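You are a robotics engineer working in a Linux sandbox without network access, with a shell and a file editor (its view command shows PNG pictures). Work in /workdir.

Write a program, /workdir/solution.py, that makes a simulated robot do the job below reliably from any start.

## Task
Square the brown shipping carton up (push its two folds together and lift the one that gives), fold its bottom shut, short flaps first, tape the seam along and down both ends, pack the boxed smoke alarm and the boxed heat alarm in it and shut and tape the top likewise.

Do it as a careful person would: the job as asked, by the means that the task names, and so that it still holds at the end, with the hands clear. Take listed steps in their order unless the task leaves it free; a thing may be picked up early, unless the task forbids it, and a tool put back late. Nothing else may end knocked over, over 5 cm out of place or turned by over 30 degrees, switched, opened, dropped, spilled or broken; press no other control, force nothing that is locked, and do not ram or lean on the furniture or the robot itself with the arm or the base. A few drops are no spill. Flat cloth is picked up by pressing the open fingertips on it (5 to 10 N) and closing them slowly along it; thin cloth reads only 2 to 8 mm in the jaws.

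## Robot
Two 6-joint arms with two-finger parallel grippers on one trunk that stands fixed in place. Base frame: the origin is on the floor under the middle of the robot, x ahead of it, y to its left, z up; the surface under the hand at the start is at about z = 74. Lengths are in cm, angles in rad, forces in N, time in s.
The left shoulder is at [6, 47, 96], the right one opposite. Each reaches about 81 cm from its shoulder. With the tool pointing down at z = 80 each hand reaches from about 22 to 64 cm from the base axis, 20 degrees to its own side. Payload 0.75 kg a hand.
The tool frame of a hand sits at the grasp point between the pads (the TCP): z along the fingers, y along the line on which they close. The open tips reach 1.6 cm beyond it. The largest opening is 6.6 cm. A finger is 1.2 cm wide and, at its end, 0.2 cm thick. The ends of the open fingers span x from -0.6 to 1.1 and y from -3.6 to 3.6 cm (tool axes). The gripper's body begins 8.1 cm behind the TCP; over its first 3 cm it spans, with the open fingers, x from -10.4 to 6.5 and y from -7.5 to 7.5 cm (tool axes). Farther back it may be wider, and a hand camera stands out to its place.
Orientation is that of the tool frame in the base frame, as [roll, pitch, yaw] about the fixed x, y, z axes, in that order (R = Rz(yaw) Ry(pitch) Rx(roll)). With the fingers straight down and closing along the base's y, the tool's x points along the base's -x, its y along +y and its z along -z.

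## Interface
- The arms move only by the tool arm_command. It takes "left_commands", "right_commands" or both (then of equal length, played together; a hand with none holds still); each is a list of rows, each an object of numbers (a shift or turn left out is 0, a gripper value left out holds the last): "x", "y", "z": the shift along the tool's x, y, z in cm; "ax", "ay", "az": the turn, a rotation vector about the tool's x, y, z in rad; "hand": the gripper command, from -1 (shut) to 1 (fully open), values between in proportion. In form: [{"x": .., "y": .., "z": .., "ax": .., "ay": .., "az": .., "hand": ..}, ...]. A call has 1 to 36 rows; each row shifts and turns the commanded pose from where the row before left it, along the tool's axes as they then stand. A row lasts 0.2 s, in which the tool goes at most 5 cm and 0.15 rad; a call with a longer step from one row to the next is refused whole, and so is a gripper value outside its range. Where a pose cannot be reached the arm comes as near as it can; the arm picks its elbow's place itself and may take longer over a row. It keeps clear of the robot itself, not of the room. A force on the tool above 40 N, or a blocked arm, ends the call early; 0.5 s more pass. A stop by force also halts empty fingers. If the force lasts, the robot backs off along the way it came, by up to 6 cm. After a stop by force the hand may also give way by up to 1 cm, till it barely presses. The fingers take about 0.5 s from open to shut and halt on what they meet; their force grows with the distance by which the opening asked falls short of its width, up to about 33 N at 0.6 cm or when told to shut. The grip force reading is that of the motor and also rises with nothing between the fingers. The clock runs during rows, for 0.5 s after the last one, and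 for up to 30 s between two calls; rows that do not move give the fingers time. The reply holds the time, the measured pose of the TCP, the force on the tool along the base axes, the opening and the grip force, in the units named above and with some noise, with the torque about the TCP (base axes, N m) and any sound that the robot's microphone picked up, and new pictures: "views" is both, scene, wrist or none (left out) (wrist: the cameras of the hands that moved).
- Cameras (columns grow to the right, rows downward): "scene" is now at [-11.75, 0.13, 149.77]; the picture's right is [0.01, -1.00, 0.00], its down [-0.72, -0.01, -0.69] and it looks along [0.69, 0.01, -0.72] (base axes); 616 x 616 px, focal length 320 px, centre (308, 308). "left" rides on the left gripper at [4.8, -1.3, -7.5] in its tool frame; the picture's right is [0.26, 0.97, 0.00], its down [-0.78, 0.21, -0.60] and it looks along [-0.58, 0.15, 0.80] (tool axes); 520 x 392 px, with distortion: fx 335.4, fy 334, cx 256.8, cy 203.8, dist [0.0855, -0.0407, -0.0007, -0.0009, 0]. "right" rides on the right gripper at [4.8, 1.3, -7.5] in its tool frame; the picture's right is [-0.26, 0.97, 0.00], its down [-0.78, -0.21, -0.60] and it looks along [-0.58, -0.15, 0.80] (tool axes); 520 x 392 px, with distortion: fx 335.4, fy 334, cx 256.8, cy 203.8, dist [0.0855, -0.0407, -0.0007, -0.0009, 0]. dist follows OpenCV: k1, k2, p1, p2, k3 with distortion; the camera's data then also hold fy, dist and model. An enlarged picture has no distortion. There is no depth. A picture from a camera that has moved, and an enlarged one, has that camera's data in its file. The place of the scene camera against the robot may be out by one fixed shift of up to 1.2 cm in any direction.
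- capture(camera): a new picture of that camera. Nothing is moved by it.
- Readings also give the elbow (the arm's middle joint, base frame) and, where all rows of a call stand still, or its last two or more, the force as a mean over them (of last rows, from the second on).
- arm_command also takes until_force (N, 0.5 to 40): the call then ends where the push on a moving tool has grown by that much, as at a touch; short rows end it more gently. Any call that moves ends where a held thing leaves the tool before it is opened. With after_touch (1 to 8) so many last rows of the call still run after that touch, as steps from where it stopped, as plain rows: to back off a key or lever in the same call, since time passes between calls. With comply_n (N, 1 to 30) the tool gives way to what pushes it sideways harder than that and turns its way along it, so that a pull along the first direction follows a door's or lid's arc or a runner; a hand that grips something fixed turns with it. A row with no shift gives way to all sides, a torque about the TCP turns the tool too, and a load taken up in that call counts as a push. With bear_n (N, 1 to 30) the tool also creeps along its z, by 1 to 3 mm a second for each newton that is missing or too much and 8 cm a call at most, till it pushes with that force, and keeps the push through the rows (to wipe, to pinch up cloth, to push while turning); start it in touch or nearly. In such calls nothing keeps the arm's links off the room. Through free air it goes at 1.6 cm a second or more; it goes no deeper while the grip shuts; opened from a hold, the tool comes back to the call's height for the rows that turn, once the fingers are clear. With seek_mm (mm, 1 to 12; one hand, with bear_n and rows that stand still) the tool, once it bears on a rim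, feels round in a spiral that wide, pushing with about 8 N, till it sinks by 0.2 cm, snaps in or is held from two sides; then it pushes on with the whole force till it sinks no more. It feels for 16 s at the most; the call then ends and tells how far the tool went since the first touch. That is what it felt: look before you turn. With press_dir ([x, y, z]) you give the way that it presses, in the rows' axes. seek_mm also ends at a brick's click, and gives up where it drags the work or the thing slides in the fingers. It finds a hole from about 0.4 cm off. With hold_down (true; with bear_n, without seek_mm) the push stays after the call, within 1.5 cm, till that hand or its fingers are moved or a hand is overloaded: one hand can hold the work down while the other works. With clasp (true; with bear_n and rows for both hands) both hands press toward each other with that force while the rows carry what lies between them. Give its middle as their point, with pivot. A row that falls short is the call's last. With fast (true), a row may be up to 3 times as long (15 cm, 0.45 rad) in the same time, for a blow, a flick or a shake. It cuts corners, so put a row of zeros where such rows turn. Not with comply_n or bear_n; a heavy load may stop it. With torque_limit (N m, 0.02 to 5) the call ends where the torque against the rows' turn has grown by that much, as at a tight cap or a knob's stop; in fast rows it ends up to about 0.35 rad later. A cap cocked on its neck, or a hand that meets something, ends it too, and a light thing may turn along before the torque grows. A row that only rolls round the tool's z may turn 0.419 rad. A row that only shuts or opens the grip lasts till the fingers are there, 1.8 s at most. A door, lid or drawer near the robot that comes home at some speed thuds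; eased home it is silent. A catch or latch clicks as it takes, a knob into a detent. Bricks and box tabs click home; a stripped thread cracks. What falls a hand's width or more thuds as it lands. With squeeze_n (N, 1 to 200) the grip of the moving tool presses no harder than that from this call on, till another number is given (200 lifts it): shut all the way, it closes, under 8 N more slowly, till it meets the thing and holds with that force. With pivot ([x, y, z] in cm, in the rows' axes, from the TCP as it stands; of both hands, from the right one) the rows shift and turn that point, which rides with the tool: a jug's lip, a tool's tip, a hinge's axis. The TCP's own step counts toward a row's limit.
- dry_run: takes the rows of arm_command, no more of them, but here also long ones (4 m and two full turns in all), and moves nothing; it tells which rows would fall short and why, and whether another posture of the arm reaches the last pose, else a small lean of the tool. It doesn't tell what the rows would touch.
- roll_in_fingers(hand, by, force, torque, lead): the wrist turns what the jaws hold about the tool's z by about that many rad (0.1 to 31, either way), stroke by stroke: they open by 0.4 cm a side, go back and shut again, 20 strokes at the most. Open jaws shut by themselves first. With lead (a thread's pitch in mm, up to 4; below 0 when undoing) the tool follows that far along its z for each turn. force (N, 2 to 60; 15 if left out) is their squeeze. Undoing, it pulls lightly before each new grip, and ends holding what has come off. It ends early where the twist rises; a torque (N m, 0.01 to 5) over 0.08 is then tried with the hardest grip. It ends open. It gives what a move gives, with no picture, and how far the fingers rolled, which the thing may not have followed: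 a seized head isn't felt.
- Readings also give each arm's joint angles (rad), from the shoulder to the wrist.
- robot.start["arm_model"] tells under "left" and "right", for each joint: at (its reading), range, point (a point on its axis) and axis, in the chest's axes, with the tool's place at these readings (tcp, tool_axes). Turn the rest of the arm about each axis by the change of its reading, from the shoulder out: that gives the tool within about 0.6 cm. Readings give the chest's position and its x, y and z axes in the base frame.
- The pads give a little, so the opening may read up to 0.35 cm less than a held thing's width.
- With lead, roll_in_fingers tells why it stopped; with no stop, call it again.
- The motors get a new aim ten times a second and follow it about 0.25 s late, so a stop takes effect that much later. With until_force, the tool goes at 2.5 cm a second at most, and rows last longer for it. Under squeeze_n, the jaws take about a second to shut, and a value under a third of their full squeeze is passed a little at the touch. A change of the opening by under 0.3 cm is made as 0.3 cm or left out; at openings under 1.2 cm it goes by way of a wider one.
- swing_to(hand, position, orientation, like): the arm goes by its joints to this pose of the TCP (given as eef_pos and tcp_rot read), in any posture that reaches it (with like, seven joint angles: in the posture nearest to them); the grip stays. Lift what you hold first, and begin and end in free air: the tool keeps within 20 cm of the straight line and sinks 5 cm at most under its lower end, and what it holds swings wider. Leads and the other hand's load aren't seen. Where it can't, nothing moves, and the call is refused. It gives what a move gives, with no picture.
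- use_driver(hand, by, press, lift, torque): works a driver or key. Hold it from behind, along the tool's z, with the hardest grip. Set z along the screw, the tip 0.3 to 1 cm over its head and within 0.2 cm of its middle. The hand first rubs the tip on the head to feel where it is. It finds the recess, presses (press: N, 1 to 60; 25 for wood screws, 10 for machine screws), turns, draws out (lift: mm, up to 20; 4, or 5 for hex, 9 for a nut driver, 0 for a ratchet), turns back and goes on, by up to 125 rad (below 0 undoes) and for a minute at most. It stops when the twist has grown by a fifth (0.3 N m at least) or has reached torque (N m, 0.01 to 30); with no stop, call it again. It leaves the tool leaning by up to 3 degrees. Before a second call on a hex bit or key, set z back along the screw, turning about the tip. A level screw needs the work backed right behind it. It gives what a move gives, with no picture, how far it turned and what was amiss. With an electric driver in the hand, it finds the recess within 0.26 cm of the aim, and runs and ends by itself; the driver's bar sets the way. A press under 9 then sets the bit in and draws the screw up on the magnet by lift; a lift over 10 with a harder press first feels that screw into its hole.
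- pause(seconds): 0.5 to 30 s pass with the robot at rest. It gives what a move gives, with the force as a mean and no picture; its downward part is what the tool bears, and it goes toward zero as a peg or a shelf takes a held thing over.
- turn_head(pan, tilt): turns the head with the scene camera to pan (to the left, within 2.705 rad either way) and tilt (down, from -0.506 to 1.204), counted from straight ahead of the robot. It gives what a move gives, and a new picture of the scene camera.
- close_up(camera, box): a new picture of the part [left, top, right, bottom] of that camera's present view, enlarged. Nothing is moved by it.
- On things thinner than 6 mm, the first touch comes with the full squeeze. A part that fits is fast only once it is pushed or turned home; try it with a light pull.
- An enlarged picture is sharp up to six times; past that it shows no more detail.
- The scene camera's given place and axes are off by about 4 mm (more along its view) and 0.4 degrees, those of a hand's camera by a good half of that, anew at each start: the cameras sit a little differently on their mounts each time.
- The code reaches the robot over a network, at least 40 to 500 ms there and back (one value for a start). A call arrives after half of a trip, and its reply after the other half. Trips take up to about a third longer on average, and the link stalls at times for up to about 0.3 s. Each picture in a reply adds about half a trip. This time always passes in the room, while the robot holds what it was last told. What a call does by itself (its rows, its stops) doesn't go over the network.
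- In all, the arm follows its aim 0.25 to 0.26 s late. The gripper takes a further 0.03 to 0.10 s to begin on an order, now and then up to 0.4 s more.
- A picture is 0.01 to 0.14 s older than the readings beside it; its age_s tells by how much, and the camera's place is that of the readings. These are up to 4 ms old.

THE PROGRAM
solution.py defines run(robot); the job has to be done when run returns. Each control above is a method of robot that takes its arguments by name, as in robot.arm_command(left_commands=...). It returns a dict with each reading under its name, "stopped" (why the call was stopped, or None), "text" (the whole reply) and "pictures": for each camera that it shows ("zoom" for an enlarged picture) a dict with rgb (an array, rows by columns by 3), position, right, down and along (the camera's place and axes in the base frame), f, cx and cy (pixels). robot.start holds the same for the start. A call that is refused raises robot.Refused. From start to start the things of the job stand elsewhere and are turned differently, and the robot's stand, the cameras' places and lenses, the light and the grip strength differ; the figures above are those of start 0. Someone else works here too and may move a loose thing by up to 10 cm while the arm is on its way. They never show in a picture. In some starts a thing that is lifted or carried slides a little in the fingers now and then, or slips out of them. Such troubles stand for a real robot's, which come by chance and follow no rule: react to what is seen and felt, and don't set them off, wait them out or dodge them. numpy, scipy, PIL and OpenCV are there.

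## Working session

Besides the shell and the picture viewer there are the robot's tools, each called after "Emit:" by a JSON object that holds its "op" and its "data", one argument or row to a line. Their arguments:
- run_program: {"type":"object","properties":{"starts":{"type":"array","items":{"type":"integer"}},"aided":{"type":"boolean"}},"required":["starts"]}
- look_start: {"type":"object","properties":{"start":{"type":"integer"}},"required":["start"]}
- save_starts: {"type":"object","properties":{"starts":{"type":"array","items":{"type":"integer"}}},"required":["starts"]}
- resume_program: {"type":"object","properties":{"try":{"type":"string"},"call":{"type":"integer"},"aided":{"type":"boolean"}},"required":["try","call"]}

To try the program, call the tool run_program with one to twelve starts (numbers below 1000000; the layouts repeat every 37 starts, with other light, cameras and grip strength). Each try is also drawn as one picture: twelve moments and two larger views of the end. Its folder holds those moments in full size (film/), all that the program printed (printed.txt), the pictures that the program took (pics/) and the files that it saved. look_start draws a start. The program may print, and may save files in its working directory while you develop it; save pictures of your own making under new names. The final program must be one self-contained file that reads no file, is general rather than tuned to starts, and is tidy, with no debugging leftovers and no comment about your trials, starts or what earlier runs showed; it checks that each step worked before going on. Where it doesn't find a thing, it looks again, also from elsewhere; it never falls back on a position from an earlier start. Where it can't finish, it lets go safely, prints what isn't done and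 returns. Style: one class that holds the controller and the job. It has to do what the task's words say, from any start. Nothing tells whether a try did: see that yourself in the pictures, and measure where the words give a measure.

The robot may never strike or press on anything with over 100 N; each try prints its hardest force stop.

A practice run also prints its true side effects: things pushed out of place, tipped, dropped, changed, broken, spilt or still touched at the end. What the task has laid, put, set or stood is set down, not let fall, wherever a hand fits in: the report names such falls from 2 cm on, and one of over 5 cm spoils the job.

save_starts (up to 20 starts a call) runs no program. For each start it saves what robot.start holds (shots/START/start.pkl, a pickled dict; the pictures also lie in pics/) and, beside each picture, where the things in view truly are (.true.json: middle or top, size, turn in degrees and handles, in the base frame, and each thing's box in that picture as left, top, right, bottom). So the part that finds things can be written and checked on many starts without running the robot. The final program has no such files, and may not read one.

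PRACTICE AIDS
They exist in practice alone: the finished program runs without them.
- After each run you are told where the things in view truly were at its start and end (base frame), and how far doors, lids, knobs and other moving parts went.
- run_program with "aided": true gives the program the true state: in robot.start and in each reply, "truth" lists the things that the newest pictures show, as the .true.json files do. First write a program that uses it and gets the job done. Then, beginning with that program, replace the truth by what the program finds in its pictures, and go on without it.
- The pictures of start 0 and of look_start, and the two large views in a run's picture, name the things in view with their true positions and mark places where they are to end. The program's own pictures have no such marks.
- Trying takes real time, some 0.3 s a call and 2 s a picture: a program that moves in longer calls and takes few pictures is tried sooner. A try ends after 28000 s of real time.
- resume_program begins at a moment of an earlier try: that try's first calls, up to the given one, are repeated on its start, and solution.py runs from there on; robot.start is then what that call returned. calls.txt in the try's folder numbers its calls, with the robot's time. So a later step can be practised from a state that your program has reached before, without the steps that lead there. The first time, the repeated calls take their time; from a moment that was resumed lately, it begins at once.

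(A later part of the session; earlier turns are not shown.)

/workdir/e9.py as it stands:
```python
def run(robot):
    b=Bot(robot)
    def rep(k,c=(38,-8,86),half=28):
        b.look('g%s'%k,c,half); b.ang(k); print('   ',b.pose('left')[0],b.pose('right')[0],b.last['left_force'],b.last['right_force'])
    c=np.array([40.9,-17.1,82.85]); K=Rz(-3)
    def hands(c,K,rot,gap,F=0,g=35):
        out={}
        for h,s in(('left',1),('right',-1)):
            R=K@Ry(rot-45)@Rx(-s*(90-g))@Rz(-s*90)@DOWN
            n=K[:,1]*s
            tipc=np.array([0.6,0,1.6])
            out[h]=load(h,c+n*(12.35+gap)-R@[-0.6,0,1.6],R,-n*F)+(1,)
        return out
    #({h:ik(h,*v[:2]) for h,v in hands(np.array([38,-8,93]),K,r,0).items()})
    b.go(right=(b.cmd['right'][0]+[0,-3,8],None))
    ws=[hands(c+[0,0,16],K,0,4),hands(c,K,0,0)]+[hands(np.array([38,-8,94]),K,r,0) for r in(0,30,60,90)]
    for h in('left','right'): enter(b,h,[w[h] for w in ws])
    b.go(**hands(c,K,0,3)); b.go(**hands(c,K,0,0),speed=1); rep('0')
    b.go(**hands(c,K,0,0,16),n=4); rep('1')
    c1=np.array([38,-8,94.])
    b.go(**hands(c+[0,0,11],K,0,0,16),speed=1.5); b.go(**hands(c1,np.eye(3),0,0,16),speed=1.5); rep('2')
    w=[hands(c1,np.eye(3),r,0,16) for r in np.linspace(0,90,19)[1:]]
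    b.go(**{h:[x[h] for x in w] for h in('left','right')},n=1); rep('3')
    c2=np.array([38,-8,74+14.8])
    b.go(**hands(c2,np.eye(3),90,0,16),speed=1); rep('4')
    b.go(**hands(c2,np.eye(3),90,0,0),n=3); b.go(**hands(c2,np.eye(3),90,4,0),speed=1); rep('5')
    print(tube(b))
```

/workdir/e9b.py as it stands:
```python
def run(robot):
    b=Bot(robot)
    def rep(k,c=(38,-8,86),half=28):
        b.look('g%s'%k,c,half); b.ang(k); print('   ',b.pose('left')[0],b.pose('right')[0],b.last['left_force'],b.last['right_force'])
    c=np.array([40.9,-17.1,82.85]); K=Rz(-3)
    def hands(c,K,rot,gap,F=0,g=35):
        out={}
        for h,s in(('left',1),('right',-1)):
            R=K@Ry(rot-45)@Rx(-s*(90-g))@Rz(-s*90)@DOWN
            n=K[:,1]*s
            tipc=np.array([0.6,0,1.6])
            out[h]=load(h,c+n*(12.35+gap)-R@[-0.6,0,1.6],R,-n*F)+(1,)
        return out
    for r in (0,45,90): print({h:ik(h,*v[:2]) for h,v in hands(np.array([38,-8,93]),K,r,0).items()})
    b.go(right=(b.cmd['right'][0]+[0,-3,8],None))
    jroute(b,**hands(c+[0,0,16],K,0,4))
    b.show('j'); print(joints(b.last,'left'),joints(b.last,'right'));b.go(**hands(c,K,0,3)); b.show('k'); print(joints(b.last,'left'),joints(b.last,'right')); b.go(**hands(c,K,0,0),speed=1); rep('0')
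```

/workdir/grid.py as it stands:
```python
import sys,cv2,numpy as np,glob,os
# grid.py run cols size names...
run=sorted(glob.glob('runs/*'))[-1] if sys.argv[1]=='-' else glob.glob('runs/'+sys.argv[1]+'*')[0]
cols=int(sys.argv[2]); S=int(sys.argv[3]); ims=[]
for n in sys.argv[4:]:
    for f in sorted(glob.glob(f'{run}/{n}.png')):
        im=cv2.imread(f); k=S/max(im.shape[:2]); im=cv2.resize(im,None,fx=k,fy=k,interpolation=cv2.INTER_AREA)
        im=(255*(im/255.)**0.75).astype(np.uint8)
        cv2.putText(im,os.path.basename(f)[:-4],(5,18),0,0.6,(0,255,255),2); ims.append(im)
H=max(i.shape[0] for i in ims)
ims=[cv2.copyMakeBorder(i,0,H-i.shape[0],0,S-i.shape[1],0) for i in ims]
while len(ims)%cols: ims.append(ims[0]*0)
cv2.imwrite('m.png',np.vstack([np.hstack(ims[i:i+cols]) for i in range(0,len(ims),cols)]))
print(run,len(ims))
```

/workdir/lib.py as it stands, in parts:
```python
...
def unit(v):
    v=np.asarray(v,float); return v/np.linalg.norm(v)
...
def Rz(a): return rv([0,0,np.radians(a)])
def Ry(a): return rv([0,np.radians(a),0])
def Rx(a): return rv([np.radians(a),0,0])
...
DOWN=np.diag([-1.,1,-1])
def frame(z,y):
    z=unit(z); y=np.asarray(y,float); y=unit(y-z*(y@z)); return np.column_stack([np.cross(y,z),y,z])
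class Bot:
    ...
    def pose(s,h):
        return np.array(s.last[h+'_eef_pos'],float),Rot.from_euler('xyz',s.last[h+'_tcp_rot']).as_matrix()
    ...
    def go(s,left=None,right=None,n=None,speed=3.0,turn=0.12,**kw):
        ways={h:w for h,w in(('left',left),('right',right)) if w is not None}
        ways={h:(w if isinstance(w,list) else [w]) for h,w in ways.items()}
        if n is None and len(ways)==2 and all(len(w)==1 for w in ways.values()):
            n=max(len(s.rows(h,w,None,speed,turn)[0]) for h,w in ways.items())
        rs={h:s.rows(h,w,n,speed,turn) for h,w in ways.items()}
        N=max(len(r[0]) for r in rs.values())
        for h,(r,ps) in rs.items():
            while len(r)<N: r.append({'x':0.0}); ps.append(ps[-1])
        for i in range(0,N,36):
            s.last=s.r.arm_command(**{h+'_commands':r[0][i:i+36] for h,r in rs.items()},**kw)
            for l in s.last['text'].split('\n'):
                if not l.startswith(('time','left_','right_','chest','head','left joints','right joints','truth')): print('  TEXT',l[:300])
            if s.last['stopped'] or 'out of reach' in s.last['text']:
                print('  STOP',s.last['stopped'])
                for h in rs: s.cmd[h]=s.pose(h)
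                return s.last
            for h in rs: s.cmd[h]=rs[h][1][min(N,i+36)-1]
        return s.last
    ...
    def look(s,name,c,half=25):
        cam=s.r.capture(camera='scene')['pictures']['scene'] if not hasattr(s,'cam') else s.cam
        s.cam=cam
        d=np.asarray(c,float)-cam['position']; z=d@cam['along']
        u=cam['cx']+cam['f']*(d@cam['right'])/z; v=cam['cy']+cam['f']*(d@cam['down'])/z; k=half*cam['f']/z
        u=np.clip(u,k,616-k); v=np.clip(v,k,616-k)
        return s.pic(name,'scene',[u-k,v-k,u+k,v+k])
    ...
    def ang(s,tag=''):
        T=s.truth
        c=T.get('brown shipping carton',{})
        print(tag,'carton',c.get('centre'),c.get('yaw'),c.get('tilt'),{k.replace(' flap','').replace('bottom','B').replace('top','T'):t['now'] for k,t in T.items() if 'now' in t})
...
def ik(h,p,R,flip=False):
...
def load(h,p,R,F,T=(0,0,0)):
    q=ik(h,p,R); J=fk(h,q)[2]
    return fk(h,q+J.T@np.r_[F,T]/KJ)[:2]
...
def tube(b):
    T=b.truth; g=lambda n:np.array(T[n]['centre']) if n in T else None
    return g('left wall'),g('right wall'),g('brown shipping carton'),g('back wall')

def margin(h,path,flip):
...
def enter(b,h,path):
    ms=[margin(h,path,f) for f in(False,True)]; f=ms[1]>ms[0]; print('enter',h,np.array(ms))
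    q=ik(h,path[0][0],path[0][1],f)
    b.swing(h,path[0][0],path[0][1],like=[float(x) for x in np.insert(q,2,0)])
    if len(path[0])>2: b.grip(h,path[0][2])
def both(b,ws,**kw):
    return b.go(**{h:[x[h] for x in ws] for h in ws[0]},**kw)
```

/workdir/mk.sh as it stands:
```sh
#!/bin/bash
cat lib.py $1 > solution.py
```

```bash
cd /workdir; python3 grid.py - 3 450 'g?'; cut -c1-150 runs/024*/printed.txt
```

```text
runs/024_start15 6
enter left [-5.    0.48]
enter right [-5.    0.38]
0 carton [40.9, -16.3, 74.2] -93.0 0 {'left wall': 87.1, 'right wall': 87.1, 'right B': -0.0, 'left B': 0.0, 'left T': 0.0, 'right T': -0.0, 'back wal
    [41.   -2.56 82.32] [ 39.49 -31.15  82.9 ] [-5.3, 8.2, 4.8] [-5.1, -1.0, 4.3]
1 carton [40.6, -16.7, 74.2] -95.0 0 {'right wall': 90.5, 'left wall': 90.5, 'right B': -0.0, 'left B': 0.0, 'left T': 0.0, 'right T': -0.0, 'back wal
    [41.02 -2.79 82.36] [ 39.45 -30.94  82.87] [-6.9, 21.4, 4.8] [-4.2, -14.0, 3.0]
2 carton [40.2, -13.7, 78.7] -106.0 22 {'left B': 0.7, 'left wall': 129.0, 'back B': 0.0, 'right wall': 129.0, 'back wall': 51.0, 'right B': -0.0, 'ri
    [35.22  3.89 93.13] [ 35.61 -20.08  93.93] [8.0, -7.6, -4.8] [-5.5, -5.9, 1.9]
3 carton [37.6, -13.3, 74.2] -94.0 0 {'back wall': 87.3, 'left wall': 92.7, 'back T': 0.1, 'back B': 0.1, 'right wall': 92.7, 'left B': 1.4, 'right T'
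    [35.37  3.69 93.91] [ 37.68 -19.62  95.81] [-10.1, 5.5, 1.4] [-1.3, -1.2, 18.1]
  TEXT stops so far: 1, the hardest at 40 N
  TEXT stopped in row 5 (right hand): the force on the tool passed its limit at 40 N (the readings are from after the stop); the commanded pose is now
  STOP stopped in row 5 (right hand): the force on the tool passed its limit at 40 N (the readings are from after the stop); the commanded pose is now
4 carton [37.6, -13.3, 74.2] -94.0 0 {'back wall': 81.7, 'left wall': 98.3, 'left B': 1.4, 'back B': 0.1, 'back T': 0.1, 'right wall': 98.3, 'left T':
    [35.49  3.57 91.1 ] [ 37.44 -18.39  95.68] [3.0, -2.0, -4.8] [-1.5, 1.5, 1.1]
  TEXT stops so far: 2, the hardest at 47 N
  TEXT stopped in row 3 (right hand): the force on the tool passed its limit at 47 N (the readings are from after the stop); the commanded pose is now
  STOP stopped in row 3 (right hand): the force on the tool passed its limit at 47 N (the readings are from after the stop); the commanded pose is now
  TEXT stops so far: 3, the hardest at 47 N
  TEXT stopped in row 9 (right hand): the force on the tool passed its limit at 40 N (the readings are from after the stop); the commanded pose is now
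  STOP stopped in row 9 (right hand): the force on the tool passed its limit at 40 N (the readings are from after the stop); the commanded pose is now
5 carton [38.0, -13.2, 74.2] -93.0 0 {'back wall': 103.7, 'back T': 0.1, 'left wall': 76.3, 'right wall': 76.3, 'back B': 0.1, 'right T': -0.0, 'left 
    [37.85  8.24 89.13] [ 39.55 -23.79  95.25] [-3.1, 2.4, 0.4] [0.9, -1.4, -1.4]
(array([38.5, -3. , 82.7]), array([ 37.3, -27.4,  82.6]), array([ 38. , -13.2,  74.2]), array([ 37.8, -17.2,  91.1]))
```

View /workdir/m.png

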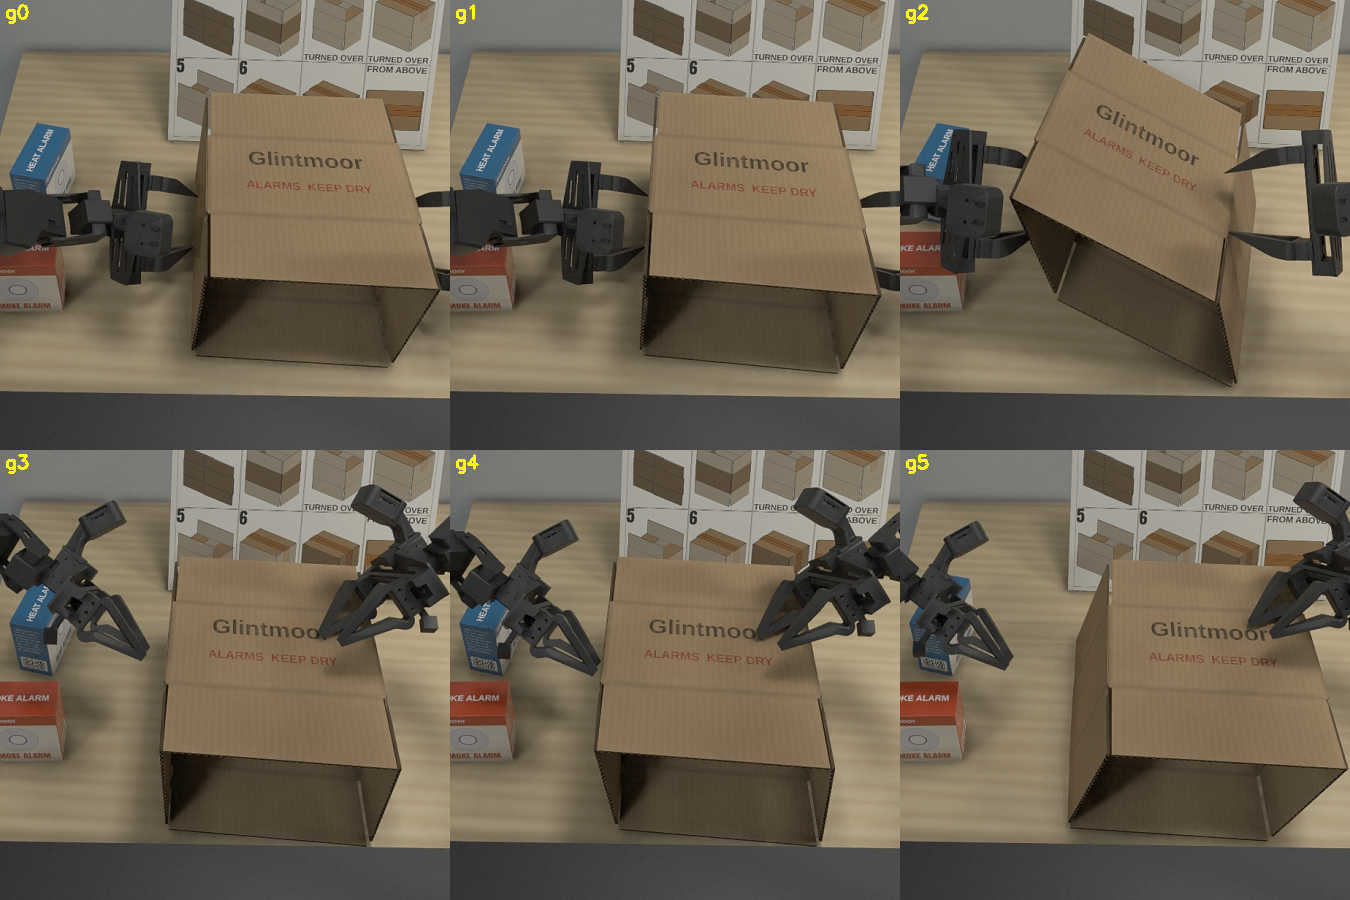

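```bash
cd /workdir; python3 - <<'E'
s=open('e9.py').read()
s=s[:s.index("    c1=np.array")]
s=s.replace("b.ang(k); print('   ',","T=b.truth; print(k,T['brown shipping carton']['centre'],T['brown shipping carton']['tilt'],T['left wall']['now'],")
s=s.replace("0,0,16),n=4)","0,0,12),n=4)")
s+='''    for k,z in enumerate((1,2,4,7,11)):
        b.go(**hands(c+[0,0,z],K,0,0,12),speed=1); rep('2%d'%k)
'''
open('e9b.py','w').write(s)
E
./mk.sh e9b.py
```

```text
(no output)
```

Emit:
{"op": "resume_program", "data": {
  "try": "020_start15",
  "call": 50,
  "aided": true
}}

```text
start 15: the program ran to its end; ended at 129 s after 21 calls; force stops 0; side effects: shipper right is still touched; shipper left is still touched; picture: runs/025_start15/film.png
truly, at the start (base frame, cm): brown shipping carton middle [42.2, -13.6, 74.2], turned -95.0 degrees; boxed smoke alarm middle [35.0, 18.5, 79.2], turned -89.0 degrees; brown shipping carton inside top [36.5, -13.0, 82.8], turned -95.0 degrees; boxed heat alarm middle [52.0, 17.8, 79.2], turned -13.0 degrees; brown shipping carton left bottom flap middle [32.3, -9.1, 74.9], turned to 0.0 degrees (shut 90.0, open 0.0); brown shipping carton front bottom flap middle [31.6, -12.5, 74.2], turned to 0.0 degrees (shut 90.0, open 0.0); brown shipping carton left wall middle [42.5, -10.1, 74.9], turned to 2.0 degrees (shut 90.0, open 0.0); brown shipping carton back bottom flap middle [30.0, -29.5, 75.2], turned to 0.0 degrees (shut 90.0, open 0.0); brown shipping carton back wall middle [40.6, -30.5, 75.2], turned to 178.0 degrees (shut 90.0, open 0.0); brown shipping carton left top flap middle [52.7, -11.0, 74.9], turned to 0.0 degrees (shut 90.0, open 0.0); brown shipping carton front top flap middle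 [52.8, -14.6, 74.2], turned to 0.0 degrees (shut 90.0, open 0.0); brown shipping carton back top flap middle [51.2, -31.5, 75.2], turned to 0.0 degrees (shut 90.0, open 0.0)
truly, at the end (base frame, cm): brown shipping carton middle [41.9, -19.9, 78.5], turned -105.0 degrees; boxed smoke alarm middle [35.0, 18.5, 79.2], turned -88.0 degrees; boxed heat alarm middle [52.0, 17.8, 79.2], turned -13.0 degrees; brown shipping carton left bottom flap middle [35.2, -5.1, 91.4], turned to 1.2 degrees (shut 90.0, open 0.0); brown shipping carton left wall middle [45.1, -7.6, 91.3], turned to 120.3 degrees (shut 90.0, open 0.0); brown shipping carton right wall middle [39.4, -29.6, 82.8], turned to 120.3 degrees (shut 90.0, open 0.0); brown shipping carton back wall middle [42.6, -17.3, 95.6], turned to 59.7 degrees (shut 90.0, open 0.0); brown shipping carton back bottom flap middle [32.3, -14.6, 95.6], turned to 0.0 degrees (shut 90.0, open 0.0); brown shipping carton right bottom flap middle [29.5, -27.0, 82.7], turned to -0.0 degrees (shut 90.0, open 0.0); brown shipping carton right top flap middle [49.3, -32.2, 82.7], turned to -0.0 degrees (shut 90.0, open 0.0); brown shipping carton left top flap middle [55.0, -10.1, 91.3], turned to 0.0 degrees (shut 90.0, open 0.0); brown shipping carton back top flap middle [52.9, -20.0, 95.6], turned to 0.0 degrees (shut 90.0, open 0.0); brown shipping carton front bottom flap middle [31.6, -17.2, 78.5], turned to 0.1 degrees (shut 90.0, open 0.0); brown shipping carton front top flap middle [52.2, -22.5, 78.5], turned to 0.2 degrees (shut 90.0, open 0.0); red tape gun middle [42.4, -53.8, 76.9], turned 5.0 degrees; carton leaflet middle [72.9, -21.8, 87.3], turned -92.0 degrees
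truly, parts that move: brown shipping carton left bottom flap turns from 90 (shut) to 0 (open) degrees: 0 at the start, 0 to 1.2 on the way, 1.2 at the end; brown shipping carton front bottom flap turns from 90 (shut) to 0 (open) degrees: 0 at the start, 0 to 0.1 on the way, 0.1 at the end; brown shipping carton left wall turns from 90 (shut) to 0 (open) degrees: 2 at the start, 2 to 123 on the way, 120.3 at the end; brown shipping carton back bottom flap turns from 90 (shut) to 0 (open) degrees: 0 at the start, 0 to 0 on the way, 0 at the end; brown shipping carton back wall turns from 90 (shut) to 0 (open) degrees: 178 at the start, 57 to 178 on the way, 59.7 at the end; brown shipping carton left top flap turns from 90 (shut) to 0 (open) degrees: 0 at the start, 0 to 0 on the way, 0 at the end; brown shipping carton front top flap turns from 90 (shut) to 0 (open) degrees: 0 at the start, 0 to 0.2 on the way, 0.2 at the end; brown shipping carton back top flap turns from 90 (shut) to 0 (open) degrees: 0 at the start, 0 to 0 on the way, 0 at the end
enter left [-5.    0.48]
enter right [-5.    0.38]
0 [40.9, -16.3, 74.2] 0 87.2 [40.98 -2.58 82.35] [ 39.51 -31.17  82.87] [-5.4, 8.2, 4.8] [-4.3, -1.0, 1.8]
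1 [40.7, -16.5, 74.2] 0 88.9 [41.03 -2.8  82.41] [ 39.45 -31.02  82.82] [-7.2, 18.7, 5.6] [-5.0, -9.6, 0.2]
20 [40.6, -17.1, 74.2] 0 93.8 [40.91 -2.69 82.1 ] [ 39.42 -30.83  83.36] [1.0, 9.1, -5.9] [1.8, -9.4, -9.1]
21 [41.4, -18.1, 77.4] 16 117.3 [40.88 -2.77 82.63] [ 39.54 -30.8   84.51] [6.8, 2.7, -11.6] [4.1, -9.0, -8.1]
22 [41.2, -18.6, 78.6] 22 123.0 [38.88 -4.5  85.2 ] [ 38.95 -29.52  86.57] [5.7, -3.9, -9.3] [5.4, -2.1, -7.8]
23 [41.0, -19.1, 78.6] 22 122.9 [38.8  -4.54 87.88] [ 38.82 -29.47  89.45] [3.5, -1.2, -9.6] [4.4, -2.0, -7.8]
24 [41.9, -19.8, 78.5] 21 120.3 [38.73 -4.53 91.61] [ 38.52 -29.49  93.23] [1.2, 1.7, -7.9] [-0.3, -3.3, -7.4]
```

```bash
cd /workdir
cat > t1.py <<'E'
exec(open('lib.py').read())
for g in (0,15,30,45):
  for roll in (1,-1):
    out=[]
    for h,s in(('left',1),('right',-1)):
        path=[]
        for c,rot in [([40,-10,83],0),([40,-10,94],0)]+[([38,-8,94],r) for r in range(0,91,10)]+[([38,-8,89],90)]:
            R=Ry(rot-90)@Rx(-s*(90-g))@Rz(-s*90*roll)@DOWN
            path.append((np.array(c)+[0,s*12.35,0]-R@[0,0,1.6],R))
        out.append([round(margin(h,path,f),2) for f in(0,1)])
        out.append(round(min(abs(ik(h,*w)[4]) for w in path),2))
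    print(g,roll,out)
E
python3 t1.py | sed 's/np.float64//g'
```

```text
0 1 [[-5, (0.31)], (1.21), [-5, (0.29)], (1.5)]
0 -1 [[(0.31), -5], (1.21), [(0.39), -5], (1.5)]
15 1 [[-5, (0.36)], (0.91), [-5, (0.3)], (1.2)]
15 -1 [[(0.36), -5], (0.91), [(0.43), -5], (1.2)]
30 1 [[-5, (0.39)], (0.54), [-5, (0.23)], (0.86)]
30 -1 [[(0.13), -5], (0.54), [(0.43), -5], (0.86)]
45 1 [[-5, (0.39)], (0.13), [-5, (0.11)], (0.45)]
45 -1 [[-5, -5], (0.13), [(0.1), -5], (0.45)]
```

```bash
cd /workdir; cat > e9.py <<'E'
def run(robot):
    b=Bot(robot)
    def rep(k,c=(38,-8,86),half=28):
        b.look('g%s'%k,c,half); T=b.truth; g=lambda n,k:T.get(n,{}).get(k)
        print(k,g('brown shipping carton','centre'),g('brown shipping carton','tilt'),g('left wall','now'),b.pose('left')[0],b.pose('right')[0],b.last['left_force'],b.last['right_force'])
    c=np.array([40.9,-17.1,83.4]); K=Rz(-3)
    def hands(c,K,rot,gap,F=0,g=15):
        out={}
        for h,s in(('left',1),('right',-1)):
            R=K@Ry(rot-90)@Rx(-s*(90-g))@Rz(s*90)@DOWN
            n=K[:,1]*s
            out[h]=load(h,c+n*(12.35+gap)-R@[0.6,0,1.6],R,-n*F)+(1,)
        return out
    b.go(right=(b.cmd['right'][0]+[0,-3,8],None))
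    ws=[hands(c+[0,0,18],K,0,4),hands(c,K,0,0)]+[hands(np.array([38,-8,94]),K,r,0) for r in(0,30,60,90)]
    for h in('left','right'): enter(b,h,[w[h] for w in ws])
    b.go(**hands(c,K,0,1.5),speed=2); b.go(**hands(c,K,0,0),speed=1); rep('0')
    b.go(**hands(c,K,0,0,12),n=4); rep('1')
    c1=np.array([38,-8,94.])
    b.go(**hands(c+[0,0,3],K,0,0,12),speed=1.5); rep('2')
    b.go(**hands(c+[0,0,11],K,0,0,12),speed=1.5); b.go(**hands(c1,np.eye(3),0,0,12),speed=1.5); rep('3')
    both(b,[hands(c1,np.eye(3),r,0,12) for r in np.linspace(0,90,19)[1:]],n=1); rep('4')
    c2=np.array([38,-8,74+14.8])
    b.go(**hands(c2,np.eye(3),90,0,12),speed=1); rep('5')
    b.go(**hands(c2,np.eye(3),90,0,0),n=3); b.go(**hands(c2,np.eye(3),90,3,0),speed=1); rep('6')
    print(tube(b)); b.ang()
E
./mk.sh e9.py
```

```text
(no output)
```

Emit:
{"op": "resume_program", "data": {
  "try": "020_start15",
  "call": 50,
  "aided": true
}}

```text
start 15: the program ran to its end; ended at 136 s after 23 calls; force stops 0; side effects: none; picture: runs/026_start15/film.png
truly, at the start (base frame, cm): brown shipping carton middle [42.2, -13.6, 74.2], turned -95.0 degrees; boxed smoke alarm middle [35.0, 18.5, 79.2], turned -89.0 degrees; brown shipping carton inside top [36.5, -13.0, 82.8], turned -95.0 degrees; boxed heat alarm middle [52.0, 17.8, 79.2], turned -13.0 degrees; brown shipping carton left bottom flap middle [32.3, -9.1, 74.9], turned to 0.0 degrees (shut 90.0, open 0.0); brown shipping carton front bottom flap middle [31.6, -12.5, 74.2], turned to 0.0 degrees (shut 90.0, open 0.0); brown shipping carton left wall middle [42.5, -10.1, 74.9], turned to 2.0 degrees (shut 90.0, open 0.0); brown shipping carton back bottom flap middle [30.0, -29.5, 75.2], turned to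 0.0 degrees (shut 90.0, open 0.0); brown shipping carton back wall middle [40.6, -30.5, 75.2], turned to 178.0 degrees (shut 90.0, open 0.0); brown shipping carton left top flap middle [52.7, -11.0, 74.9], turned to 0.0 degrees (shut 90.0, open 0.0); brown shipping carton front top flap middle [52.8, -14.6, 74.2], turned to 0.0 degrees (shut 90.0, open 0.0); brown shipping carton back top flap middle [51.2, -31.5, 75.2], turned to 0.0 degrees (shut 90.0, open 0.0)
truly, at the end (base frame, cm): brown shipping carton middle [27.5, -7.3, 88.9], turned -85.0 degrees; boxed smoke alarm middle [30.8, 16.6, 76.6], turned -102.0 degrees; brown shipping carton inside top [36.2, -6.6, 94.6], turned -85.0 degrees; boxed heat alarm middle [52.0, 17.8, 79.2], turned -13.0 degrees; brown shipping carton left wall middle [35.2, 4.4, 88.9], turned to 81.9 degrees (shut 90.0, open 0.0); brown shipping carton right wall middle [37.2, -19.9, 88.9], turned to 81.9 degrees (shut 90.0, open 0.0); brown shipping carton left top flap middle [35.2, 4.4, 78.7], turned to 0.0 degrees (shut 90.0, open 0.0); brown shipping carton right top flap middle [37.2, -19.9, 78.7], turned to -0.0 degrees (shut 90.0, open 0.0); brown shipping carton left bottom flap middle [35.2, 4.4, 99.1], turned to -0.0 degrees (shut 90.0, open 0.0); brown shipping carton right bottom flap middle [37.2, -19.9, 99.1], turned to 0.0 degrees (shut 90.0, open 0.0); brown shipping carton back wall middle [44.9, -8.2, 88.9], turned to 98.1 degrees (shut 90.0, open 0.0); brown shipping carton back top flap middle [44.8, -8.2, 78.3], turned to 0.8 degrees (shut 90.0, open 0.0); brown shipping carton front top flap middle [27.6, -7.3, 78.3], turned to 0.5 degrees (shut 90.0, open 0.0); brown shipping carton back bottom flap middle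 [44.9, -8.2, 99.5], turned to 0.0 degrees (shut 90.0, open 0.0); brown shipping carton front bottom flap middle [27.5, -7.3, 99.5], turned to 0.1 degrees (shut 90.0, open 0.0); red tape gun middle [42.4, -53.8, 76.9], turned 5.0 degrees
truly, parts that move: brown shipping carton left bottom flap turns from 90 (shut) to 0 (open) degrees: 0 at the start, 0 to 0 on the way, -0 at the end; brown shipping carton front bottom flap turns from 90 (shut) to 0 (open) degrees: 0 at the start, 0 to 0.1 on the way, 0.1 at the end; brown shipping carton left wall turns from 90 (shut) to 0 (open) degrees: 2 at the start, 2 to 90 on the way, 81.9 at the end; brown shipping carton back bottom flap turns from 90 (shut) to 0 (open) degrees: 0 at the start, 0 to 0 on the way, 0 at the end; brown shipping carton back wall turns from 90 (shut) to 0 (open) degrees: 178 at the start, 90 to 178 on the way, 98.1 at the end; brown shipping carton left top flap turns from 90 (shut) to 0 (open) degrees: 0 at the start, 0 to 0 on the way, 0 at the end; brown shipping carton front top flap turns from 90 (shut) to 0 (open) degrees: 0 at the start, 0 to 0.5 on the way, 0.5 at the end; brown shipping carton back top flap turns from 90 (shut) to 0 (open) degrees: 0 at the start, 0 to 1 on the way, 0.8 at the end
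enter left [ 0.27 -5.  ]
enter right [ 0.45 -5.  ]
  TEXT the left wrist leant on something, up to 35 N
  TEXT hardest press of base, trunk or arm so far: 40 N
  TEXT stops so far: 1
  TEXT stopped in row 10 (left hand): the arm was blocked (forearm on something outside); the commanded pose is now the measured one
  STOP stopped in row 10 (left hand): the arm was blocked (forearm on something outside); the commanded pose is now the measured one
  TEXT the left forearm leant on something, up to 26 N
  TEXT hardest press of base, trunk or arm so far: 40 N
  TEXT stops so far: 1
0 [40.8, -17.0, 74.2] 0 89.8 [43.43 -2.18 84.87] [ 40.43 -31.56  83.67] [1.1, 7.3, 9.7] [-1.2, -7.7, 0.1]
  TEXT hardest press of base, trunk or arm so far: 40 N
  TEXT stops so far: 1
1 [40.8, -17.0, 74.2] 0 90.0 [42.86 -2.38 84.01] [ 40.49 -31.67  83.71] [6.4, 11.7, 4.3] [-1.6, -13.1, -1.4]
  TEXT hardest press of base, trunk or arm so far: 40 N
  TEXT stops so far: 1
2 [40.1, -16.9, 75.6] 6 83.6 [41.99 -2.42 84.22] [ 40.33 -31.51  86.35] [11.7, 5.7, -14.1] [3.3, -14.9, -9.0]
  TEXT hardest press of base, trunk or arm so far: 40 N
  TEXT stops so far: 1
  TEXT hardest press of base, trunk or arm so far: 40 N
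  TEXT stops so far: 1
3 [37.3, -8.4, 83.5] 5 84.8 [37.83  6.01 92.44] [ 38.83 -23.15  94.12] [8.1, 8.9, -11.5] [2.7, -17.9, -3.8]
  TEXT hardest press of base, trunk or arm so far: 40 N
  TEXT stops so far: 1
4 [27.4, -8.0, 94.6] 90 81.9 [37.21  6.01 93.64] [ 38.45 -22.92  93.89] [-10.5, 20.6, 2.2] [-6.3, -15.1, 1.2]
  TEXT hardest press of base, trunk or arm so far: 40 N
  TEXT stops so far: 1
5 [27.7, -8.0, 90.0] 89 82.7 [37.58  6.15 89.03] [ 38.76 -22.85  89.46] [-7.5, 20.3, 7.6] [-5.2, -15.0, 7.3]
  TEXT hardest press of base, trunk or arm so far: 40 N
  TEXT stops so far: 1
  TEXT hardest press of base, trunk or arm so far: 40 N
  TEXT stops so far: 1
6 [27.5, -7.3, 88.9] 90 81.9 [37.34  8.59 87.94] [ 38.11 -25.05  88.94] [6.7, -5.4, -8.3] [2.9, 1.0, 0.3]
(array([35.2,  4.4, 88.9]), array([ 37.2, -19.9,  88.9]), array([27.5, -7.3, 88.9]), array([44.9, -8.2, 88.9]))
 carton [27.5, -7.3, 88.9] -85.0 90 {'left wall': 81.9, 'right wall': 81.9, 'left T': 0.0, 'right T': -0.0, 'left B': -0.0, 'right B': 0.0, 'back wall': 98.1, 'back T': 0.8, 'front T': 0.5, 'back B': 0.0, 'front B': 0.1}
```

```bash
cd /workdir; python3 grid.py - 4 400 'g?'; cut -c1-150 runs/026*/printed.txt | head -5
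```

```text
runs/026_start15 8
enter left [ 0.27 -5.  ]
enter right [ 0.45 -5.  ]
  TEXT the left wrist leant on something, up to 35 N
  TEXT hardest press of base, trunk or arm so far: 40 N
  TEXT stops so far: 1
```

View /workdir/m.png

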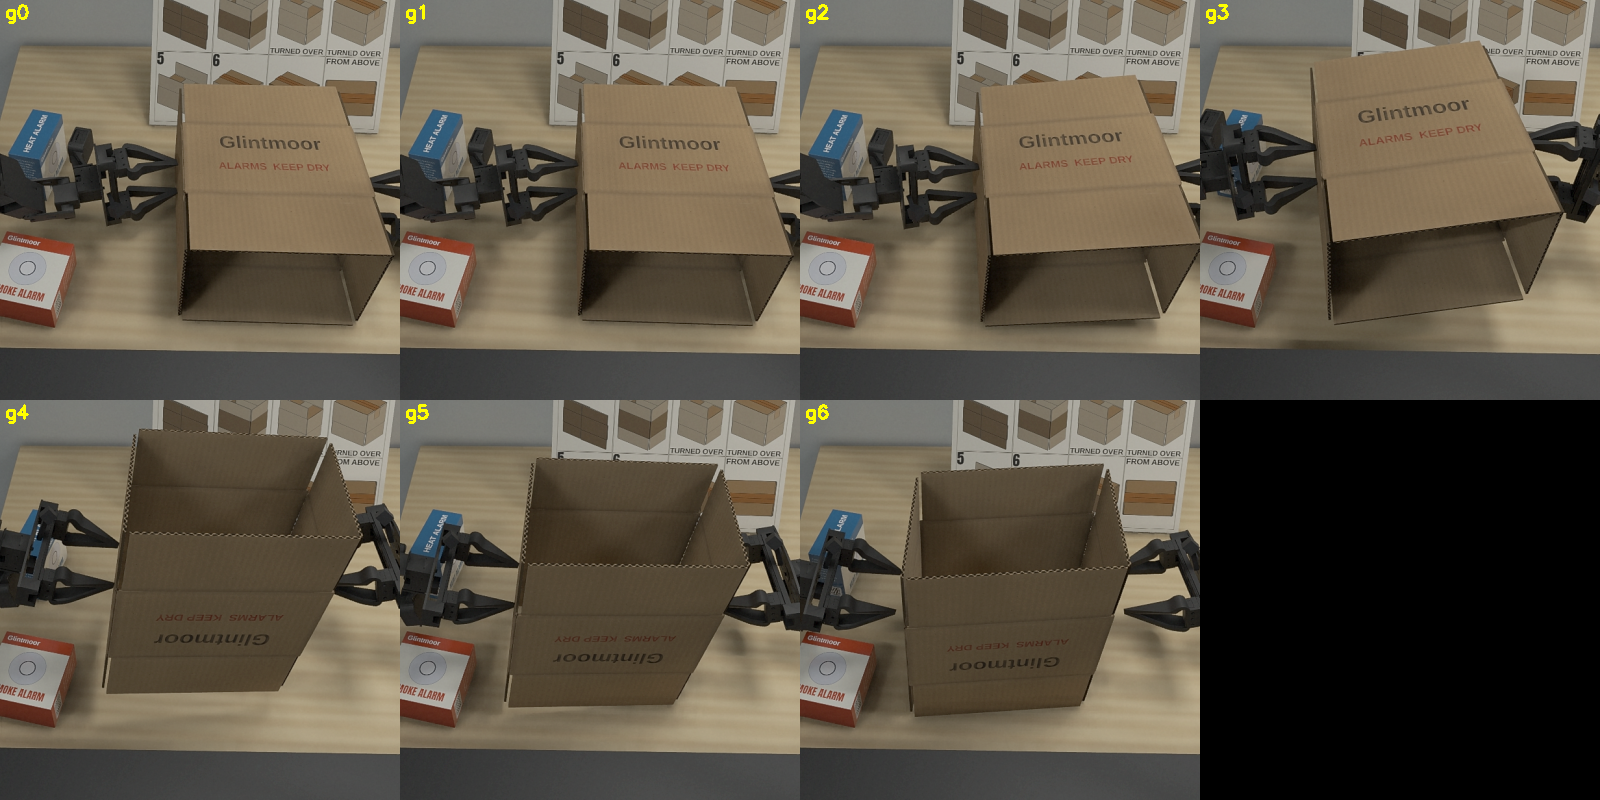

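```bash
cd /workdir
sed -i "s/if not l.startswith(('time',/if not l.startswith(('hardest','stops so','stopped','time',/" lib.py
cat > e10.py <<'E'
def run(robot):
    b=Bot(robot)
    def rep(k,c=(36,-8,95),half=24):
        b.look('g%s'%k,c,half); T=b.truth; g=lambda n,k='now':T.get(n,{}).get(k)
        print(k,g('brown shipping carton','centre'),g('brown shipping carton','tilt'),g('left wall'),'B',[g(n+' bottom flap') for n in('left','right','front','back')],'T',[g(n+' top flap') for n in('left','right','front','back')],b.last['left_force'],b.last['right_force'])
    c=np.array([36.2,-7.75,94.85]); K=Rz(4.7)
    def hands(be,r=6,off=0):
        out={}; a=np.radians(be)
        for h,s in(('left',1),('right',-1)):
            t=np.interp(be,[0,90,135],[45,30,15])
            R=K@Rx(-s*t)@Rz(s*90)@DOWN; n=K[:,1]*s; z=np.array([0,0,1.])
            N=n*np.cos(a)+z*np.sin(a)
            p=c+n*12.17+r*(-n*np.sin(a)+z*np.cos(a))+N*(0.18+off+0.6*abs(N@R[:,0]))-R[:,2]*1.6
            out[h]=(p,R,-1)
        return out
    b.go(**{h:(b.cmd[h][0]+[0,s*3,10],None) for h,s in(('left',1),('right',-1))})
    ws=[hands(0,6,5)]+[hands(x) for x in range(0,150,10)]
    for h in('left','right'): enter(b,h,[w[h] for w in ws])
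    for k,be in enumerate((45,90,115,145)):
        both(b,[hands(x) for x in range(0,be+1,5)],speed=1.5); rep('%da'%k)
        both(b,[hands(x) for x in range(be,-6,-10)],speed=1.5); rep('%db'%k)
E
./mk.sh e10.py
```

```text
(no output)
```

Emit:
{"op": "resume_program", "data": {
  "try": "026_start15",
  "call": 73,
  "aided": true
}}

```text
start 15: the program ran to its end; ended at 184 s after 22 calls; force stops 0; side effects: none; picture: runs/027_start15/film.png
truly, at the start (base frame, cm): brown shipping carton middle [42.2, -13.6, 74.2], turned -95.0 degrees; boxed smoke alarm middle [35.0, 18.5, 79.2], turned -89.0 degrees; brown shipping carton inside top [36.5, -13.0, 82.8], turned -95.0 degrees; boxed heat alarm middle [52.0, 17.8, 79.2], turned -13.0 degrees; brown shipping carton left bottom flap middle [32.3, -9.1, 74.9], turned to 0.0 degrees (shut 90.0, open 0.0); brown shipping carton front bottom flap middle [31.6, -12.5, 74.2], turned to 0.0 degrees (shut 90.0, open 0.0); brown shipping carton left wall middle [42.5, -10.1, 74.9], turned to 2.0 degrees (shut 90.0, open 0.0); brown shipping carton back bottom flap middle [30.0, -29.5, 75.2], turned to 0.0 degrees (shut 90.0, open 0.0); brown shipping carton back wall middle [40.6, -30.5, 75.2], turned to 178.0 degrees (shut 90.0, open 0.0); brown shipping carton left top flap middle [52.7, -11.0, 74.9], turned to 0.0 degrees (shut 90.0, open 0.0); brown shipping carton front top flap middle [52.8, -14.6, 74.2], turned to 0.0 degrees (shut 90.0, open 0.0); brown shipping carton back top flap middle [51.2, -31.5, 75.2], turned to 0.0 degrees (shut 90.0, open 0.0)
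truly, at the end (base frame, cm): brown shipping carton middle [27.4, -8.3, 88.9], turned -83.0 degrees; boxed smoke alarm middle [30.8, 16.6, 76.6], turned -102.0 degrees; brown shipping carton inside top [36.0, -7.2, 94.6], turned -83.0 degrees; boxed heat alarm middle [52.0, 17.8, 79.2], turned -13.0 degrees; brown shipping carton left bottom flap middle [34.9, 0.4, 95.6], turned to 79.0 degrees (shut 90.0, open 0.0); brown shipping carton right bottom flap middle [37.2, -15.4, 95.8], turned to 77.5 degrees (shut 90.0, open 0.0); brown shipping carton left wall middle [34.5, 4.6, 88.9], turned to 87.7 degrees (shut 90.0, open 0.0); brown shipping carton right wall middle [37.6, -19.6, 88.9], turned to 87.7 degrees (shut 90.0, open 0.0); brown shipping carton back bottom flap middle [44.8, -6.7, 99.5], turned to -1.4 degrees (shut 90.0, open 0.0); brown shipping carton front bottom flap middle [27.3, -8.3, 99.5], turned to -1.4 degrees (shut 90.0, open 0.0); brown shipping carton back wall middle [44.7, -6.7, 88.9], turned to 92.3 degrees (shut 90.0, open 0.0); brown shipping carton left top flap middle [34.5, 4.6, 78.7], turned to 0.0 degrees (shut 90.0, open 0.0); brown shipping carton right top flap middle [37.6, -19.6, 78.7], turned to -0.0 degrees (shut 90.0, open 0.0); brown shipping carton back top flap middle [44.6, -6.8, 78.3], turned to 1.6 degrees (shut 90.0, open 0.0); brown shipping carton front top flap middle [27.5, -8.3, 78.3], turned to 0.6 degrees (shut 90.0, open 0.0); carton leaflet middle [72.9, -21.8, 87.3], turned -92.0 degrees
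truly, parts that move: brown shipping carton left bottom flap turns from 90 (shut) to 0 (open) degrees: 0 at the start, 0 to 144.7 on the way, 79 at the end; brown shipping carton front bottom flap turns from 90 (shut) to 0 (open) degrees: 0 at the start, -3.9 to 0.1 on the way, -1.4 at the end; brown shipping carton left wall turns from 90 (shut) to 0 (open) degrees: 2 at the start, 2 to 90 on the way, 87.7 at the end; brown shipping carton back bottom flap turns from 90 (shut) to 0 (open) degrees: 0 at the start, -4.3 to 0 on the way, -1.4 at the end; brown shipping carton back wall turns from 90 (shut) to 0 (open) degrees: 178 at the start, 90 to 178 on the way, 92.3 at the end; brown shipping carton left top flap turns from 90 (shut) to 0 (open) degrees: 0 at the start, 0 to 0 on the way, 0 at the end; brown shipping carton front top flap turns from 90 (shut) to 0 (open) degrees: 0 at the start, -1.2 to 2.3 on the way, 0.6 at the end; brown shipping carton back top flap turns from 90 (shut) to 0 (open) degrees: 0 at the start, 0 to 4.2 on the way, 1.6 at the end
enter left [0.49 0.06]
enter right [0.94 0.16]
0a [27.6, -7.3, 88.9] 90 82.0 B [39.4, 41.2, -3.9, -4.3] T [0.0, -0.0, 0.1, 1.3] [-7.4, 14.6, 1.5] [-6.3, -11.9, 2.2]
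0b [26.9, -7.5, 88.9] 90 82.1 B [18.5, 19.4, -1.5, -1.4] T [0.0, -0.0, 1.7, 0.5] [9.9, -8.7, 0.5] [9.1, 4.1, -1.0]
1a [27.9, -8.3, 88.9] 90 87.7 B [85.6, 86.5, -1.5, -1.2] T [0.0, -0.0, -1.2, 4.2] [-5.7, 13.4, 6.7] [-5.5, -9.1, 10.2]
1b [27.1, -8.4, 88.9] 90 87.5 B [45.2, 45.8, -1.5, -1.3] T [0.0, -0.0, 2.3, 0.3] [8.7, -8.7, -0.1] [10.5, 4.5, -0.5]
2a [27.5, -8.4, 88.9] 90 87.7 B [116.7, 117.1, -1.5, -1.5] T [0.0, -0.0, 0.1, 2.6] [-7.6, 9.1, 0.9] [-6.2, -3.9, 1.4]
2b [27.4, -8.3, 88.9] 90 87.7 B [63.1, 62.6, -1.4, -1.5] T [0.0, -0.0, 0.6, 1.8] [9.4, -8.9, -0.3] [8.2, 3.8, -0.7]
3a [27.4, -8.3, 88.9] 90 87.7 B [144.7, 140.6, -1.4, -1.5] T [0.0, -0.0, 0.5, 1.9] [3.8, -7.9, 4.1] [0.7, 2.3, 6.0]
3b [27.4, -8.3, 88.9] 90 87.7 B [79.0, 77.5, -1.4, -1.4] T [0.0, -0.0, 0.6, 1.6] [10.1, -8.7, 0.0] [10.1, 3.6, -1.4]
```

```bash
cd /workdir; python3 grid.py - 4 400 'g??'; cut -c1-180 runs/027*/printed.txt; tail -2 runs/026*/calls.txt;  tail -2 runs/027*/calls.txt
```

```text
runs/027_start15 8
enter left [0.49 0.06]
enter right [0.94 0.16]
0a [27.6, -7.3, 88.9] 90 82.0 B [39.4, 41.2, -3.9, -4.3] T [0.0, -0.0, 0.1, 1.3] [-7.4, 14.6, 1.5] [-6.3, -11.9, 2.2]
0b [26.9, -7.5, 88.9] 90 82.1 B [18.5, 19.4, -1.5, -1.4] T [0.0, -0.0, 1.7, 0.5] [9.9, -8.7, 0.5] [9.1, 4.1, -1.0]
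1a [27.9, -8.3, 88.9] 90 87.7 B [85.6, 86.5, -1.5, -1.2] T [0.0, -0.0, -1.2, 4.2] [-5.7, 13.4, 6.7] [-5.5, -9.1, 10.2]
1b [27.1, -8.4, 88.9] 90 87.5 B [45.2, 45.8, -1.5, -1.3] T [0.0, -0.0, 2.3, 0.3] [8.7, -8.7, -0.1] [10.5, 4.5, -0.5]
2a [27.5, -8.4, 88.9] 90 87.7 B [116.7, 117.1, -1.5, -1.5] T [0.0, -0.0, 0.1, 2.6] [-7.6, 9.1, 0.9] [-6.2, -3.9, 1.4]
2b [27.4, -8.3, 88.9] 90 87.7 B [63.1, 62.6, -1.4, -1.5] T [0.0, -0.0, 0.6, 1.8] [9.4, -8.9, -0.3] [8.2, 3.8, -0.7]
3a [27.4, -8.3, 88.9] 90 87.7 B [144.7, 140.6, -1.4, -1.5] T [0.0, -0.0, 0.5, 1.9] [3.8, -7.9, 4.1] [0.7, 2.3, 6.0]
3b [27.4, -8.3, 88.9] 90 87.7 B [79.0, 77.5, -1.4, -1.4] T [0.0, -0.0, 0.6, 1.6] [10.1, -8.7, 0.0] [10.1, 3.6, -1.4]
72 135.4 s arm_command
73 135.8 s close_up
94 182.8 s arm_command
95 183.2 s close_up
```

View /workdir/m.png

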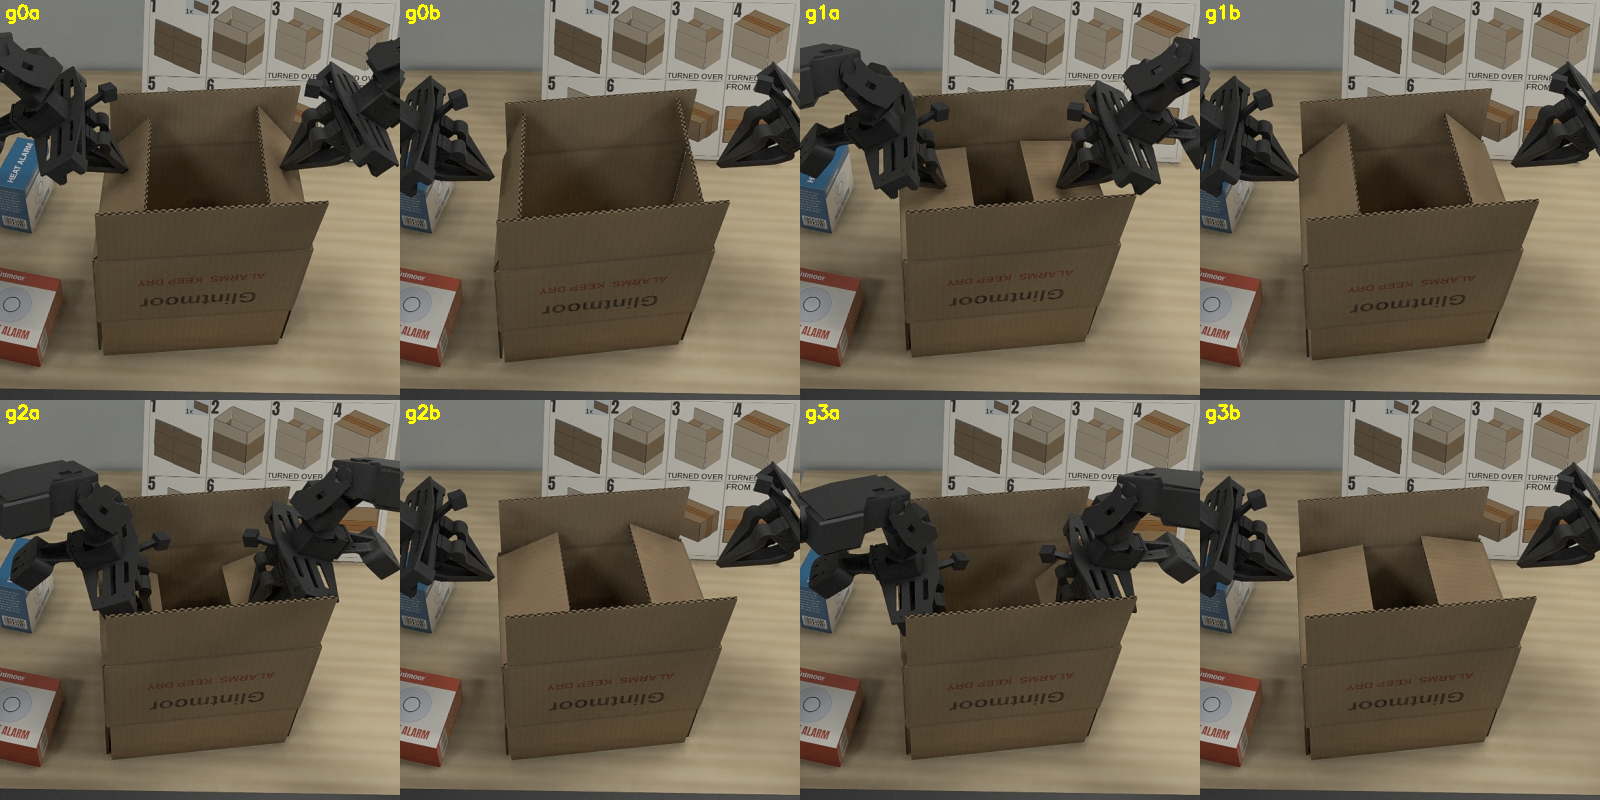

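```bash
cd /workdir
cat > e11.py <<'E'
def run(robot):
    b=Bot(robot)
    def rep(k,c=(36,-8,95),half=24):
        b.look('g%s'%k,c,half); T=b.truth; g=lambda n,k='now':T.get(n,{}).get(k)
        print(k,g('brown shipping carton','centre'),g('brown shipping carton','yaw'),g('left wall'),'B',[g(n+' bottom flap') for n in('left','right','front','back')],'T',[g(n+' top flap') for n in('left','right','front','back')],b.last['left_force'],b.last['right_force'])
    c=np.array([36.05,-7.5,94.85]); K=Rz(7); z=np.array([0,0,1.])
    def hands(be,r=6,off=0):
        out={}; a=np.radians(be)
        for h,s in(('left',1),('right',-1)):
            t=np.interp(be,[0,90,135,160],[45,30,10,-3])
            R=K@Rx(-s*t)@Rz(s*90)@DOWN; n=K[:,1]*s
            N=n*np.cos(a)+z*np.sin(a)
            p=c+n*12.17+r*(-n*np.sin(a)+z*np.cos(a))+N*(0.18+off+0.6*abs(N@R[:,0]))-R[:,2]*1.6
            out[h]=(p,R,-1)
        return out
    both(b,[hands(x,5.5) for x in range(0,160,5)],speed=1.5); rep('0')
    both(b,[hands(x) for x in range(150,-6,-10)],speed=1.5); rep('1')
    def longs(be,r=6.5,off=0):
        out={}; a=np.radians(be)
        for h,s in(('left',1),('right',-1)):
            n=-K[:,0]*s; N=n*np.cos(a)+z*np.sin(a)
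            d=-unit(z+n*0.55+K[:,1]*s*0.6)
            R=frame(d,K[:,0]*(1))
            p=c+[0,0,.35]+K[:,1]*s*1.0+n*8.67+r*(-n*np.sin(a)+z*np.cos(a))+N*(0.5+off)-R[:,2]*1.6
            R2=R@Rz(180)
            out[h]=(p,R if R[:,0]@K[:,1]*s<0 else R2,-1)
        return out
    ws=[longs(0,12,3)]+[longs(x) for x in range(0,91,10)]
    print([margin(h,[w[h] for w in ws],f) for h in ws[0] for f in(0,1)])
    b.go(**{h:(b.cmd[h][0]+[0,0,7],None) for h in b.cmd})
    b.go(**ws[0]); b.go(**longs(0,6.5,2)); rep('2')
    both(b,[longs(x) for x in range(0,46,5)],speed=1.5); rep('3')
    both(b,[longs(x) for x in range(50,96,5)],speed=1.5); rep('4')
    both(b,[longs(x,7,1) for x in range(80,10,-10)],speed=1.5)
    b.go(left=([30,20,108],None),right=([36,-35,108],None)); rep('5')
E
./mk.sh e11.py
```

```text
(no output)
```

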